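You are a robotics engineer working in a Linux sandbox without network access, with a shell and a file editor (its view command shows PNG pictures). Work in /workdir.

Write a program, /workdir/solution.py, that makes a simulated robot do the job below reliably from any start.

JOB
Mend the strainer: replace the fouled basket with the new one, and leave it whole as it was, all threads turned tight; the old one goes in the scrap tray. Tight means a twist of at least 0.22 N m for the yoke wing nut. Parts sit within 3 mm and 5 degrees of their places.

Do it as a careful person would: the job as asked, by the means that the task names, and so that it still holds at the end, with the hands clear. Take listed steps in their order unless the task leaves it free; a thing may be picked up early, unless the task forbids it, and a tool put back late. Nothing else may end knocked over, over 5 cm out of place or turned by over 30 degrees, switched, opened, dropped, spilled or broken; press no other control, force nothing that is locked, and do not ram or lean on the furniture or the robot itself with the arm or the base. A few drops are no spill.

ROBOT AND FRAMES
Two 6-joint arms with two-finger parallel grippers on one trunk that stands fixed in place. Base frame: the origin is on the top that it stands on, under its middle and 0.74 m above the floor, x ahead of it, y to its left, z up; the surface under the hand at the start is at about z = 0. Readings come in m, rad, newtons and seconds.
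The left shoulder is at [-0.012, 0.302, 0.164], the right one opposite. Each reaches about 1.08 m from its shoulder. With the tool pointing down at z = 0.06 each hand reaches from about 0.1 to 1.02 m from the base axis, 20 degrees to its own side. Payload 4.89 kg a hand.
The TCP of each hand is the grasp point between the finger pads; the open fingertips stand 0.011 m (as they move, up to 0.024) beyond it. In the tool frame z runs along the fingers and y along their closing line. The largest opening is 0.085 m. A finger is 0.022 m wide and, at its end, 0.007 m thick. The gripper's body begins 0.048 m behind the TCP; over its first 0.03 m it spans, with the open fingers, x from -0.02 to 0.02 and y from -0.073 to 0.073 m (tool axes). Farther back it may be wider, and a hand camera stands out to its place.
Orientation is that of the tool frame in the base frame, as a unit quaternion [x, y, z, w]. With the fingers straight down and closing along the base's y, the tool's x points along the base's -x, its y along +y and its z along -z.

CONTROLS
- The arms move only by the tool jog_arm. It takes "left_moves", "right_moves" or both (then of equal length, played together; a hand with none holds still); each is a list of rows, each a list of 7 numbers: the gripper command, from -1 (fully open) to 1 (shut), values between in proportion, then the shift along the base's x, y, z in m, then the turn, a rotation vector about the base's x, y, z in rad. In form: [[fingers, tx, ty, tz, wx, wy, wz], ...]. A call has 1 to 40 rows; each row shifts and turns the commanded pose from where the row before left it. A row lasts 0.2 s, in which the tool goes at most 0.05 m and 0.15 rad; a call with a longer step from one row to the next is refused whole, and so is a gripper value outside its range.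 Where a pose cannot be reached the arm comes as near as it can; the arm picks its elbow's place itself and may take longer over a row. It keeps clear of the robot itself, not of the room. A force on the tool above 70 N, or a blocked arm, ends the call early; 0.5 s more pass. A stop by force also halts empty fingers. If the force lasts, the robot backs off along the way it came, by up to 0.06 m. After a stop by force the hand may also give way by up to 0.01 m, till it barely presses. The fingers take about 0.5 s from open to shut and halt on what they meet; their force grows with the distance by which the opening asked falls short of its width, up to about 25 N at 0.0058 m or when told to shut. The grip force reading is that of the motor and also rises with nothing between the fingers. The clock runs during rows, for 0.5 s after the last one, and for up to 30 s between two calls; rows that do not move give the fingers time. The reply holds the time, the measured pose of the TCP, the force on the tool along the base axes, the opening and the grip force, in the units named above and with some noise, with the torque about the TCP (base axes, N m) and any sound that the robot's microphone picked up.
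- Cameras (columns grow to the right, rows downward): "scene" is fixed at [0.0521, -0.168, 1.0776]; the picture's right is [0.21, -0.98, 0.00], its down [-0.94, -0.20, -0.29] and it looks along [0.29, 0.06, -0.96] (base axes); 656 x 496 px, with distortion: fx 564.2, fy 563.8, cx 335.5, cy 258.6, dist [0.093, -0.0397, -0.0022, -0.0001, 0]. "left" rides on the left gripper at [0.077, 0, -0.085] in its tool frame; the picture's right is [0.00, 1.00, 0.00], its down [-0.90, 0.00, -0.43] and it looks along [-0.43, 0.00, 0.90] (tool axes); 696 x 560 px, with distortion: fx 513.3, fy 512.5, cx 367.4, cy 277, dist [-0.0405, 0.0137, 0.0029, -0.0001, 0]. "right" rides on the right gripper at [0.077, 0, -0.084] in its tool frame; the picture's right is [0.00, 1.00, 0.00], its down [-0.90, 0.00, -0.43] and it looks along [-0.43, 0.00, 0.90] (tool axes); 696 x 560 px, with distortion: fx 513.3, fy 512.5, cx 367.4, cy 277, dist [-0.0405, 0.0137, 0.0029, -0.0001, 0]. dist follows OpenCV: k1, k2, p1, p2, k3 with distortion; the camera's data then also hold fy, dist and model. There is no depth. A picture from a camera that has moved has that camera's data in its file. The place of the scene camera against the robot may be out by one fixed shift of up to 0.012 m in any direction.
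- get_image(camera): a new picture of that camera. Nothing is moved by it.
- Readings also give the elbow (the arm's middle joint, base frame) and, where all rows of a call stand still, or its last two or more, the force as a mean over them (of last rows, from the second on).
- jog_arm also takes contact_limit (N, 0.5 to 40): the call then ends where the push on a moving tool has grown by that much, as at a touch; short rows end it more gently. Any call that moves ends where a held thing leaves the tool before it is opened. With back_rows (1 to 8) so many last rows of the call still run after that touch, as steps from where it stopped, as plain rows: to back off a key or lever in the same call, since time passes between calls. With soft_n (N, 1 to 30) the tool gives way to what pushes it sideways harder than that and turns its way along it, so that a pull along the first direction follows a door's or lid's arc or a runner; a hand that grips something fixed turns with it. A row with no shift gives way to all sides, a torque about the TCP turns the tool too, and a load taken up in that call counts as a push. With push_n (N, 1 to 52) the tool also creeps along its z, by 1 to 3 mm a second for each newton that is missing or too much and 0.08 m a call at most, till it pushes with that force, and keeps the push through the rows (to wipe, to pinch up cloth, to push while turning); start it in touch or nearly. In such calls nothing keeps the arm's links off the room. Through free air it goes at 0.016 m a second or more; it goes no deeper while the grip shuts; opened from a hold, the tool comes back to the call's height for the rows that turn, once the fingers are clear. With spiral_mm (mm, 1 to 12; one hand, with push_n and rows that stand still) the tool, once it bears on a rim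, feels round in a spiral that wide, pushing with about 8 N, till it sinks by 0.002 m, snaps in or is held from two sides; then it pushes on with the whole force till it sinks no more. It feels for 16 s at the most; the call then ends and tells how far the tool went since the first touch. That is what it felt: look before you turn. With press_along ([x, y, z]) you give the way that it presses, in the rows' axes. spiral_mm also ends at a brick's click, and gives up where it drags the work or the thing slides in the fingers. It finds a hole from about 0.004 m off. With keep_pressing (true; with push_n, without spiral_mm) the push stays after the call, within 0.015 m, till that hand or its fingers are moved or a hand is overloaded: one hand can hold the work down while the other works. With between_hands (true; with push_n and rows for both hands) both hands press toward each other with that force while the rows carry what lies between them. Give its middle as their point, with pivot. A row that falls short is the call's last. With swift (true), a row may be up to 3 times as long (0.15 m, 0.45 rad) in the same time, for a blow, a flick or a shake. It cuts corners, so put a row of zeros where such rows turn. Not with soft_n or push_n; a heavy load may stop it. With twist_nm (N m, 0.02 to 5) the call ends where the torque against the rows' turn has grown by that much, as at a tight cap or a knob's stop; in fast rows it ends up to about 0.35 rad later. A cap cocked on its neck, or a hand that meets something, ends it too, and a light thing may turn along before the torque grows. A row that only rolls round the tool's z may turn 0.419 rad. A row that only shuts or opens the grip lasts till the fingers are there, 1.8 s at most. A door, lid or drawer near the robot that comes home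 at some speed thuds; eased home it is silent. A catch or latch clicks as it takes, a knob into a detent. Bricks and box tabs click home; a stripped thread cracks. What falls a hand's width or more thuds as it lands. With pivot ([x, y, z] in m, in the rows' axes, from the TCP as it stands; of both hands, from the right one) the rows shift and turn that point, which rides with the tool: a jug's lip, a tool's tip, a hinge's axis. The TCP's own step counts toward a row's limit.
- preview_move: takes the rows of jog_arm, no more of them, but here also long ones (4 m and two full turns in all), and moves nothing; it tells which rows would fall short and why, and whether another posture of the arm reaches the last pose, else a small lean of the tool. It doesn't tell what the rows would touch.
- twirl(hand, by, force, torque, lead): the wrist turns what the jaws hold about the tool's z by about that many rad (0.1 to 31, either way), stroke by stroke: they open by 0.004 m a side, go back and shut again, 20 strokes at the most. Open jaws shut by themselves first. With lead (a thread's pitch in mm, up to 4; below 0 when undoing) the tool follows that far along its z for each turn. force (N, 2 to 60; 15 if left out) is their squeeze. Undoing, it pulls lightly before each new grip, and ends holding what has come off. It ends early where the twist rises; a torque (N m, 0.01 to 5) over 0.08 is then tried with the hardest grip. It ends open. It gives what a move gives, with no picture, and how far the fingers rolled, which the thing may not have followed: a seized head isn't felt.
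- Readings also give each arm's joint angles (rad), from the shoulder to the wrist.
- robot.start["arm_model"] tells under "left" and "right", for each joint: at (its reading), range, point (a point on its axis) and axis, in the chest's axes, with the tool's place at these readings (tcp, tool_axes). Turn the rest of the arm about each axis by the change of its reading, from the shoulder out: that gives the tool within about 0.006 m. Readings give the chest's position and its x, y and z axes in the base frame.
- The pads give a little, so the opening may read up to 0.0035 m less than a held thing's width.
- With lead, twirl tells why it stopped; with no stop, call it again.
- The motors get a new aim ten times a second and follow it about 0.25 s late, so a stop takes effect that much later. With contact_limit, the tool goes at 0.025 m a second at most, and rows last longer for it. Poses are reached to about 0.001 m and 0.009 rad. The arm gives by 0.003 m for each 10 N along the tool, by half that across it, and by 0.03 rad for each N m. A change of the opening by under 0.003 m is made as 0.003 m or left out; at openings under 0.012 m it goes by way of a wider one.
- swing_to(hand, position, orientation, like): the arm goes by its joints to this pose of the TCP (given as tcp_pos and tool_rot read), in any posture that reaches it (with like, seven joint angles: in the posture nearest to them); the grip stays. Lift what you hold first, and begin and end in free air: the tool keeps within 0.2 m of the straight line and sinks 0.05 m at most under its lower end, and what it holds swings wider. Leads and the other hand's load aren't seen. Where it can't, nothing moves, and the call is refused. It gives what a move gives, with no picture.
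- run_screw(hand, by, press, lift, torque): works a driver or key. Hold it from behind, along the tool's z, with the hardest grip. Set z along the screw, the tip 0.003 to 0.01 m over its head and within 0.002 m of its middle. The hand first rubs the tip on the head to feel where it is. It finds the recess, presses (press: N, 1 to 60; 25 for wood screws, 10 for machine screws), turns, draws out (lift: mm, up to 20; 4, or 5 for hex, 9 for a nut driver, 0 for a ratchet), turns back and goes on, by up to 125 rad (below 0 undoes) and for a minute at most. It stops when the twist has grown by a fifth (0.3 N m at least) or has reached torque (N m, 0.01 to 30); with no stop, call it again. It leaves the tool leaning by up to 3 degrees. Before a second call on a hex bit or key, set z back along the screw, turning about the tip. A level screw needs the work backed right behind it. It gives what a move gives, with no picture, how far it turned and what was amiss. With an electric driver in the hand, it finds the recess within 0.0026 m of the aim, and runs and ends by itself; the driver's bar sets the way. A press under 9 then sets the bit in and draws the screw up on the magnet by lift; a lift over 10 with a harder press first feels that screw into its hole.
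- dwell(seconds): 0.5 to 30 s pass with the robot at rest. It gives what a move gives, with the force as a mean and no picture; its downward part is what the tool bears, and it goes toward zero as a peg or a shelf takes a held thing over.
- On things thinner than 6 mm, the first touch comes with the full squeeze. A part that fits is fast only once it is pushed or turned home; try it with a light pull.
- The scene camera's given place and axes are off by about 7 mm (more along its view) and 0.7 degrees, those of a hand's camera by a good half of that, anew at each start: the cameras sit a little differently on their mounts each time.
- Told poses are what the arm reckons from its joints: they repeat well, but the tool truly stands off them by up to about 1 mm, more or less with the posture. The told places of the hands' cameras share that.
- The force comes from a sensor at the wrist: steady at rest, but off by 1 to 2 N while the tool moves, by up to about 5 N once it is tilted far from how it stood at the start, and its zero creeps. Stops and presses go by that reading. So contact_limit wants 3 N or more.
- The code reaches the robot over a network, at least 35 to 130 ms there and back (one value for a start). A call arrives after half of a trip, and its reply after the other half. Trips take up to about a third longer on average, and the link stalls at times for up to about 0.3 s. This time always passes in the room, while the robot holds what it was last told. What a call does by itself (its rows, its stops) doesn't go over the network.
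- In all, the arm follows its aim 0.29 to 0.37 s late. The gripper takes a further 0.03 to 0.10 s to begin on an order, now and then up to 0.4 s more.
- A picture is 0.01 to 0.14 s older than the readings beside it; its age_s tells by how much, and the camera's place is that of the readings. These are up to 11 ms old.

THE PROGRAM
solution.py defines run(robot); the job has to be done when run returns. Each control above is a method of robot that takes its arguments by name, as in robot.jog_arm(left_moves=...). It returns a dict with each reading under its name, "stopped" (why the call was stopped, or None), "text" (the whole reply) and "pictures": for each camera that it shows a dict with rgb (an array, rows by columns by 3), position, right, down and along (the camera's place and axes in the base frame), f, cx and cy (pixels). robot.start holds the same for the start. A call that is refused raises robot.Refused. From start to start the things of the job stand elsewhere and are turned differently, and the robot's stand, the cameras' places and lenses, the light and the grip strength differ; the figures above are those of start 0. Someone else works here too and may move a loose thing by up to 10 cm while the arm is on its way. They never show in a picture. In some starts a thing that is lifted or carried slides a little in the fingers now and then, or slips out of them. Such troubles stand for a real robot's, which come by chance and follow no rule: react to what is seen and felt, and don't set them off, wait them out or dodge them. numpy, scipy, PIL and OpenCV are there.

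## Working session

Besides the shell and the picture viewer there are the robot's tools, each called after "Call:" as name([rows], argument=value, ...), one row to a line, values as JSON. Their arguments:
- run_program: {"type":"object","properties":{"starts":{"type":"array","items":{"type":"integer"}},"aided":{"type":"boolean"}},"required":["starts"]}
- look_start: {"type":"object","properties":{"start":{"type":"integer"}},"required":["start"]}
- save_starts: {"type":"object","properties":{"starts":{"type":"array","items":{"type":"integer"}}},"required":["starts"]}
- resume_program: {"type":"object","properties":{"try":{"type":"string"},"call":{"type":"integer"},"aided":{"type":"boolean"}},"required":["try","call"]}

Start 0 reads:
clock: 0.0
left_tcp_pos: [0.4747, 0.0112, 0.4197]
left_tool_rot: [0.0, 1.0, 0.0, 0.0]
left_contact_force: [0.0, 0.0, 0.0]
left_moment: [0.0, 0.0, 0.0]
left_width: 0.0851
left_finger_force: 0.0
left_joint angles: [0.546, 0.197, 0.0, 1.166, 1.363, 1.571, 0.546]
left_elbow: [0.127, 0.3711, 0.581]
right_tcp_pos: [0.4656, -0.4334, 0.4065]
right_tool_rot: [0.0, 1.0, 0.0, 0.0]
right_contact_force: [0.0, 0.0, 0.0]
right_moment: [0.0, 0.0, 0.0]
right_width: 0.0851
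right_finger_force: 0.2
right_joint angles: [-0.37, -0.244, 0.0, 1.63, 1.388, 1.571, -0.37]
right_elbow: [-0.0329, -0.3759, 0.5762]
chest position: [0.0001, -0.0, 0.1639]
chest axes: [[1.0, 0.0, 0.0], [0.0, 1.0, 0.0], [0.0, 0.0, 1.0]]
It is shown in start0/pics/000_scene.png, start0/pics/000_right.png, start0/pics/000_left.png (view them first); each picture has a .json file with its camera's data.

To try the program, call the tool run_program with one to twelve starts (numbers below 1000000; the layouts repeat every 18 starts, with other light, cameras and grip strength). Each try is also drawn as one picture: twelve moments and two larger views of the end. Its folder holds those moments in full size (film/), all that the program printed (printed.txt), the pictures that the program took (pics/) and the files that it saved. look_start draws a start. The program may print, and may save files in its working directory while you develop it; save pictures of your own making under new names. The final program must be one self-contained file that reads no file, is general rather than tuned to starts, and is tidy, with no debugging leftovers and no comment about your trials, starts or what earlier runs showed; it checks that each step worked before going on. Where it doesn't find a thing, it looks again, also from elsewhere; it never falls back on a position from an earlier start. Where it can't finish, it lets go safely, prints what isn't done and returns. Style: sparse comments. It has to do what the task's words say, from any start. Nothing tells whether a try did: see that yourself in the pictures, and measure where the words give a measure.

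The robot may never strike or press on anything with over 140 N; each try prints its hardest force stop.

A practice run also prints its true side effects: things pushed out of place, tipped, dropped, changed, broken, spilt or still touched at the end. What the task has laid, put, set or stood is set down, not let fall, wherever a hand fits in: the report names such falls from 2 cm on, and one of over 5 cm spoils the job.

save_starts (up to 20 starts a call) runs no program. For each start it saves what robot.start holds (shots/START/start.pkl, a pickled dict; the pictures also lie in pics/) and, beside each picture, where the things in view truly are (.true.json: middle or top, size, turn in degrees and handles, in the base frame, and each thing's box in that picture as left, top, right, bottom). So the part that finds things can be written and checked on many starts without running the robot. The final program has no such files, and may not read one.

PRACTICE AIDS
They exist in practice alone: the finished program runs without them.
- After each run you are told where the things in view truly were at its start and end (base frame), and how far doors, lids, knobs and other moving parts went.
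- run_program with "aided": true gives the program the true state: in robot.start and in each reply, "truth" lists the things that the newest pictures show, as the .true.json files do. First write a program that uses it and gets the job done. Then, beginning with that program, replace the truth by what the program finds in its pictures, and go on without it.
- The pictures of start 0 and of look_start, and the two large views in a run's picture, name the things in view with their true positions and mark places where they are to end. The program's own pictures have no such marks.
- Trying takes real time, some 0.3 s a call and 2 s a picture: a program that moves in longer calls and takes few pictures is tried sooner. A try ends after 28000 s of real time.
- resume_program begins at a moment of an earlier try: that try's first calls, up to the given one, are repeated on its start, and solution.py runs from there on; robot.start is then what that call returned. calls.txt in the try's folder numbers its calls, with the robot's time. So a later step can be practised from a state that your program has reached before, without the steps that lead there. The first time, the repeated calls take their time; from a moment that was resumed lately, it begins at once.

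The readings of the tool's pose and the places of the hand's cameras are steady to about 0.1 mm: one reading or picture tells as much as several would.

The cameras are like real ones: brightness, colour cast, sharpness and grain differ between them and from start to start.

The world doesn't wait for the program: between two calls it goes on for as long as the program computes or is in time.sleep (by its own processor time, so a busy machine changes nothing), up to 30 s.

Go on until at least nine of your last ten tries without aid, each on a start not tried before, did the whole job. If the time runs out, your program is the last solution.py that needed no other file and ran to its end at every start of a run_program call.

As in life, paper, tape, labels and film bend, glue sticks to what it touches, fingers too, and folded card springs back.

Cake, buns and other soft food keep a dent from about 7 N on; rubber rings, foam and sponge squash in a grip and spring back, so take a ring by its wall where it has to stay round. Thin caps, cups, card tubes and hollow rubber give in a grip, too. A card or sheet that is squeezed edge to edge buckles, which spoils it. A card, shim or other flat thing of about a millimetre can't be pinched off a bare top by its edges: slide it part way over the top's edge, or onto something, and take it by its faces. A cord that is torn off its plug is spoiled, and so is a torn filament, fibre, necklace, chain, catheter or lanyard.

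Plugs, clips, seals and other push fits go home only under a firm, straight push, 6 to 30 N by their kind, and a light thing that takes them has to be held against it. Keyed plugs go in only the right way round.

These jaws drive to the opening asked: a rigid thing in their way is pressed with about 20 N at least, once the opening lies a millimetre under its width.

```bash
cd /workdir; ls -laR . | head -50; cat start0/pics/*.json
```

```text
.:
total 16
drwxr-xr-x  4 agent agent 4096 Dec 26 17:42 .
drwxr-xr-x 22 root  root  4096 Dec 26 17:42 ..
drwxr-xr-x  2 agent agent 4096 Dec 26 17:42 pics
drwxr-xr-x  3 agent agent 4096 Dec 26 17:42 start0

./pics:
total 8
drwxr-xr-x 2 agent agent 4096 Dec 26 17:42 .
drwxr-xr-x 4 agent agent 4096 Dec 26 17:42 ..

./start0:
total 12
drwxr-xr-x 3 agent agent 4096 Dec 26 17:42 .
drwxr-xr-x 4 agent agent 4096 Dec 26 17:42 ..
drwxr-xr-x 2 agent agent 4096 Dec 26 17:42 pics

./start0/pics:
total 1280
drwxr-xr-x 2 agent agent   4096 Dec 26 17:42 .
drwxr-xr-x 3 agent agent   4096 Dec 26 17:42 ..
-rw-r--r-- 1 agent agent    273 Jan  1  1970 000_left.json
-rw-r--r-- 1 agent agent 422823 Jan  1  1970 000_left.png
-rw-r--r-- 1 agent agent    272 Jan  1  1970 000_right.json
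-rw-r--r-- 1 agent agent 438544 Jan  1  1970 000_right.png
-rw-r--r-- 1 agent agent    275 Jan  1  1970 000_scene.json
-rw-r--r-- 1 agent agent 418040 Jan  1  1970 000_scene.png
{"position": [0.3982, 0.0105, 0.5042], "right": [-0.0, 1.0, -0.0006], "down": [0.9035, 0.0003, 0.4285], "along": [0.4285, -0.0006, -0.9035], "f": 513.3, "cx": 367.4, "cy": 277.0, "fy": 512.5, "dist": [-0.0405, 0.0137, 0.0029, -0.0001, 0], "model": "radial", "age_s": 0.049}{"position": [0.388, -0.4341, 0.491], "right": [0.0002, 1.0, -0.001], "down": [0.9032, 0.0002, 0.4292], "along": [0.4292, -0.001, -0.9032], "f": 513.3, "cx": 367.4, "cy": 277.0, "fy": 512.5, "dist": [-0.0405, 0.0137, 0.0029, -0.0001, 0], "model": "radial", "age_s": 0.047}{"position": [0.0521, -0.168, 1.0776], "right": [0.2065, -0.9784, 0.0], "down": [-0.9354, -0.1974, -0.2933], "along": [0.287, 0.0606, -0.956], "f": 564.2, "cx": 335.5, "cy": 258.6, "fy": 563.8, "dist": [0.093, -0.0397, -0.0022, -0.0001, 0], "model": "radial", "age_s": 0.066}
```

View /workdir/start0/pics/000_scene.png

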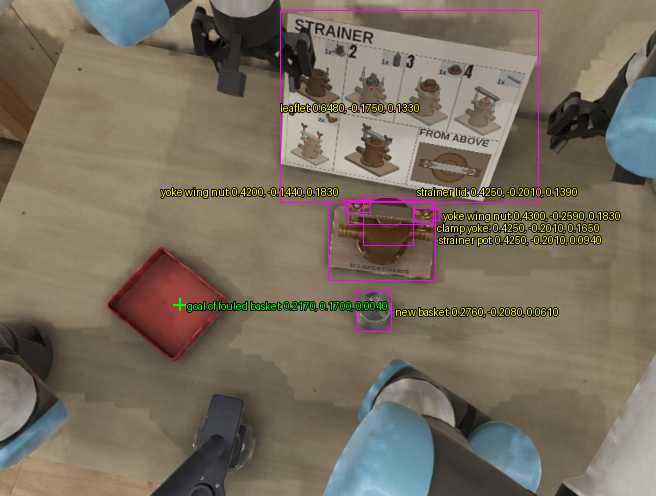

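View /workdir/start0/pics/000_right.png

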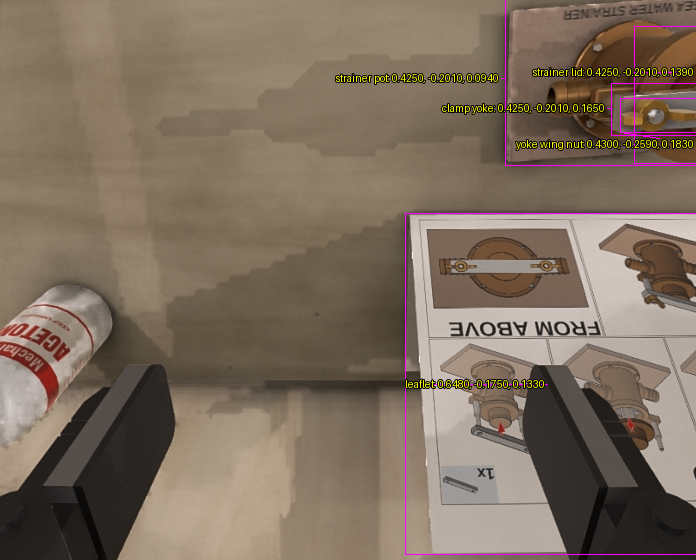

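View /workdir/start0/pics/000_left.png

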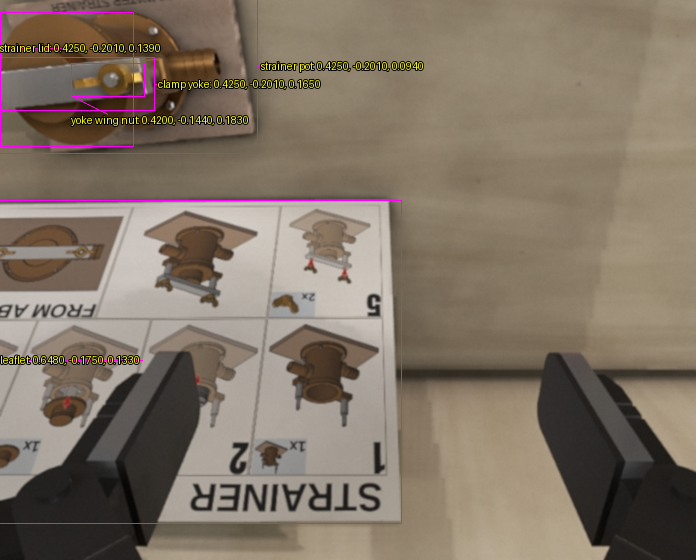

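Call:
save_starts(starts=[0,1,2,3,4,5,6,7,8,9,10,11,12,13,14,15,16,17])

```text
shots/0: start.pkl, pics/000_scene.true.json, pics/000_right.true.json, pics/000_left.true.json
shots/1: start.pkl, pics/000_scene.true.json, pics/000_right.true.json, pics/000_left.true.json
shots/2: start.pkl, pics/000_scene.true.json, pics/000_right.true.json, pics/000_left.true.json
shots/3: start.pkl, pics/000_scene.true.json, pics/000_right.true.json, pics/000_left.true.json
shots/4: start.pkl, pics/000_scene.true.json, pics/000_right.true.json, pics/000_left.true.json
shots/5: start.pkl, pics/000_scene.true.json, pics/000_right.true.json, pics/000_left.true.json
shots/6: start.pkl, pics/000_scene.true.json, pics/000_right.true.json, pics/000_left.true.json
shots/7: start.pkl, pics/000_scene.true.json, pics/000_right.true.json, pics/000_left.true.json
shots/8: start.pkl, pics/000_scene.true.json, pics/000_right.true.json, pics/000_left.true.json
shots/9: start.pkl, pics/000_scene.true.json, pics/000_right.true.json, pics/000_left.true.json
shots/10: start.pkl, pics/000_scene.true.json, pics/000_right.true.json, pics/000_left.true.json
shots/11: start.pkl, pics/000_scene.true.json, pics/000_right.true.json, pics/000_left.true.json
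shots/12: start.pkl, pics/000_scene.true.json, pics/000_right.true.json, pics/000_left.true.json
shots/13: start.pkl, pics/000_scene.true.json, pics/000_right.true.json, pics/000_left.true.json
shots/14: start.pkl, pics/000_scene.true.json, pics/000_right.true.json, pics/000_left.true.json
shots/15: start.pkl, pics/000_scene.true.json, pics/000_right.true.json, pics/000_left.true.json
shots/16: start.pkl, pics/000_scene.true.json, pics/000_right.true.json, pics/000_left.true.json
shots/17: start.pkl, pics/000_scene.true.json, pics/000_right.true.json, pics/000_left.true.json
```

```bash
cd /workdir; ls -R shots | head -40; nproc; free -g; python3 -c "import cv2, scipy, numpy; print(cv2.__version__, scipy.__version__, numpy.__version__)"; python3 --version; pip list 2>/dev/null
```

```text
shots:
0
1
10
11
12
13
14
15
16
17
2
3
4
5
6
7
8
9

shots/0:
pics
start.pkl

shots/0/pics:
000_left.json
000_left.png
000_left.true.json
000_right.json
000_right.png
000_right.true.json
000_scene.json
000_scene.png
000_scene.true.json

shots/1:
pics
start.pkl

shots/1/pics:
2
               total        used        free      shared  buff/cache   available
Mem:               3           0           3           0           0           3
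Swap:              0           0           0
4.12.0 1.16.1 2.3.5
Python 3.13.15
```

```bash
cd /workdir; cat shots/0/pics/000_scene.true.json; echo; python3 -c "
import pickle
d=pickle.load(open('shots/0/start.pkl','rb'))
for k,v in d.items():
    if k=='pictures':
        for c,p in v.items(): print(c,{a:(b if a!='rgb' else b.shape) for a,b in p.items()})
    else: print(k,':',v)
"
```

```text
{"time_s": 0.0, "things": [{"name": "strainer pot", "centre": [0.425, -0.201, 0.094], "size": [0.2, 0.13, 0.188], "yaw": -85.0, "tilt": 0, "foot_top_z": [0.0, 0.188], "box": [328, 202, 435, 280]}, {"name": "new basket", "centre": [0.276, -0.208, 0.061], "size": [0.058, 0.058, 0.121], "yaw": -121.0, "tilt": 0, "foot_top_z": [0.0, 0.121], "box": [356, 290, 391, 331]}, {"name": "strainer lid", "centre": [0.425, -0.201, 0.139], "size": [0.088, 0.088, 0.04], "yaw": -85.0, "tilt": 0, "foot_top_z": [0.119, 0.159], "box": [363, 197, 413, 245]}, {"name": "clamp yoke", "centre": [0.425, -0.201, 0.165], "size": [0.144, 0.022, 0.012], "yaw": -85.0, "tilt": 0, "foot_top_z": [0.159, 0.171], "box": [348, 201, 433, 224]}, {"name": "yoke wing nut", "centre": [0.42, -0.144, 0.183], "size": [0.042, 0.018, 0.023], "yaw": -85.0, "tilt": 0, "foot_top_z": [0.171, 0.194], "box": [345, 200, 370, 212]}, {"name": "yoke wing nut", "centre": [0.43, -0.259, 0.183], "size": [0.042, 0.018, 0.023], "yaw": -85.0, "tilt": 0, "foot_top_z": [0.171, 0.194], "box": [414, 208, 439, 220]}, {"name": "scrap tray", "top": [0.217, 0.17, 0.004], "size": [0.16, 0.14], "yaw": -116.0}, {"name": "leaflet", "centre": [0.648, -0.175, 0.133], "size": [0.42, 0.193, 0.265], "yaw": -89.0, "tilt": 0, "foot_top_z": [0.0, 0.265], "box": [280, 10, 538, 202]}]}
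stopped : None
text : clock: 0.0
left_tcp_pos: [0.4747, 0.0112, 0.4197]
left_tool_rot: [0.0, 1.0, 0.0, 0.0]
left_contact_force: [0.0, 0.0, 0.0]
left_moment: [0.0, 0.0, 0.0]
left_width: 0.0851
left_finger_force: 0.0
left_joint angles: [0.546, 0.197, 0.0, 1.166, 1.363, 1.571, 0.546]
left_elbow: [0.127, 0.3711, 0.581]
right_tcp_pos: [0.4656, -0.4334, 0.4065]
right_tool_rot: [0.0, 1.0, 0.0, 0.0]
right_contact_force: [0.0, 0.0, 0.0]
right_moment: [0.0, 0.0, 0.0]
right_width: 0.0851
right_finger_force: 0.2
right_joint angles: [-0.37, -0.244, 0.0, 1.63, 1.388, 1.571, -0.37]
right_elbow: [-0.0329, -0.3759, 0.5762]
chest position: [0.0001, -0.0, 0.1639]
chest axes: [[1.0, 0.0, 0.0], [0.0, 1.0, 0.0], [0.0, 0.0, 1.0]]
clock : 0.0
left_tcp_pos : [0.4747, 0.0112, 0.4197]
left_tool_rot : [0.0, 1.0, 0.0, 0.0]
left_contact_force : [0.0, 0.0, 0.0]
left_moment : [0.0, 0.0, 0.0]
left_width : 0.0851
left_finger_force : 0.0
left_joint angles : [0.546, 0.197, 0.0, 1.166, 1.363, 1.571, 0.546]
left_elbow : [0.127, 0.3711, 0.581]
right_tcp_pos : [0.4656, -0.4334, 0.4065]
right_tool_rot : [0.0, 1.0, 0.0, 0.0]
right_contact_force : [0.0, 0.0, 0.0]
right_moment : [0.0, 0.0, 0.0]
right_width : 0.0851
right_finger_force : 0.2
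right_joint angles : [-0.37, -0.244, 0.0, 1.63, 1.388, 1.571, -0.37]
right_elbow : [-0.0329, -0.3759, 0.5762]
chest position : [0.0001, -0.0, 0.1639]
chest axes : [[1.0, 0.0, 0.0], [0.0, 1.0, 0.0], [0.0, 0.0, 1.0]]
scene {'position': array([ 0.0521, -0.168 ,  1.0776]), 'right': array([ 0.2065, -0.9784,  0.    ]), 'down': array([-0.9354, -0.1974, -0.2933]), 'along': array([ 0.287 ,  0.0606, -0.956 ]), 'f': 564.2, 'cx': 335.5, 'cy': 258.6, 'fy': 563.8, 'dist': array([ 0.093 , -0.0397, -0.0022, -0.0001,  0.    ]), 'model': 'radial', 'age_s': 0.066, 'rgb': (496, 656, 3)}
right {'position': array([ 0.388 , -0.4341,  0.491 ]), 'right': array([ 2.e-04,  1.e+00, -1.e-03]), 'down': array([9.032e-01, 2.000e-04, 4.292e-01]), 'along': array([ 0.4292, -0.001 , -0.9032]), 'f': 513.3, 'cx': 367.4, 'cy': 277.0, 'fy': 512.5, 'dist': array([-0.0405,  0.0137,  0.0029, -0.0001,  0.    ]), 'model': 'radial', 'age_s': 0.047, 'rgb': (560, 696, 3)}
left {'position': array([0.3982, 0.0105, 0.5042]), 'right': array([-0.e+00,  1.e+00, -6.e-04]), 'down': array([9.035e-01, 3.000e-04, 4.285e-01]), 'along': array([ 4.285e-01, -6.000e-04, -9.035e-01]), 'f': 513.3, 'cx': 367.4, 'cy': 277.0, 'fy': 512.5, 'dist': array([-0.0405,  0.0137,  0.0029, -0.0001,  0.    ]), 'model': 'radial', 'age_s': 0.049, 'rgb': (560, 696, 3)}
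arm_model : {'left': {'at': [0.54611, 0.19687, 0.0, 1.16588, 1.36275, 1.5708, 0.54629], 'range': [[-2.96706, 2.96706], [-1.65806, 1.95477], [0.0, 0.0], [0.03491, 2.86234], [-1.15192, 4.76475], [-2.96706, 2.96706], [-3.05433, 3.05433]], 'point': [[0.06, 0.42, 0.0], [-0.0117, 0.3021, 0.0], [-0.0117, 0.3021, 0.0], [0.1274, 0.3708, 0.4168], [0.4552, 0.1716, 0.4977], [0.3892, 0.0631, 0.4977], [0.4747, 0.0112, 0.3977]], 'axis': [[0.0, 0.0, -1.0], [0.5194, 0.8545, 0.0], [0.0, 0.0, 0.0], [0.5194, 0.8545, 0.0], [-0.5194, -0.8545, 0.0], [0.8545, -0.5194, -0.0001], [0.0001, -0.0001, 1.0]], 'slides': [False, False, False, False, False, False, False], 'tcp': [0.4747, 0.0112, 0.2557], 'tool_axes': [[-1.0, -0.0001, 0.0001], [-0.0001, 1.0, 0.0001], [-0.0001, 0.0001, -1.0]]}, 'right': {'at': [-0.36966, -0.24365, 0.0, 1.62961, 1.38666, 1.57097, -0.36966], 'range': [[-2.96706, 2.96706], [-1.65806, 1.95477], [0.0, 0.0], [0.03491, 2.86234], [-1.15192, 4.76475], [-2.96706, 2.96706], [-3.05433, 3.05433]], 'point': [[0.06, -0.42, 0.0], [0.1099, -0.2913, 0.0], [0.1099, -0.2913, 0.0], [-0.0331, -0.3764, 0.4125], [0.3262, -0.5157, 0.4846], [0.3721, -0.3972, 0.4846], [0.4654, -0.4334, 0.3846]], 'axis': [[0.0, 0.0, 1.0], [0.3614, 0.9324, 0.0], [0.0, 0.0, 0.0], [0.3614, 0.9324, 0.0], [-0.3614, -0.9324, 0.0], [-0.9324, 0.3614, -0.0008], [0.0007, -0.0005, -1.0]], 'slides': [False, False, False, False, False, False, False], 'tcp': [0.4655, -0.4335, 0.2426], 'tool_axes': [[-1.0, 0.0001, -0.0007], [0.0001, 1.0, -0.0005], [0.0007, -0.0005, -1.0]]}}
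```

```bash
cd /workdir; python3 -c "
from PIL import Image
for k in range(3):
    im=Image.new('RGB',(656*3,496*2))
    for i in range(6):
        im.paste(Image.open(f'shots/{k*6+i}/pics/000_scene.png'),((i%3)*656,(i//3)*496))
    im.save(f'pics/m{k}.png')
"
```

```text
(no output)
```

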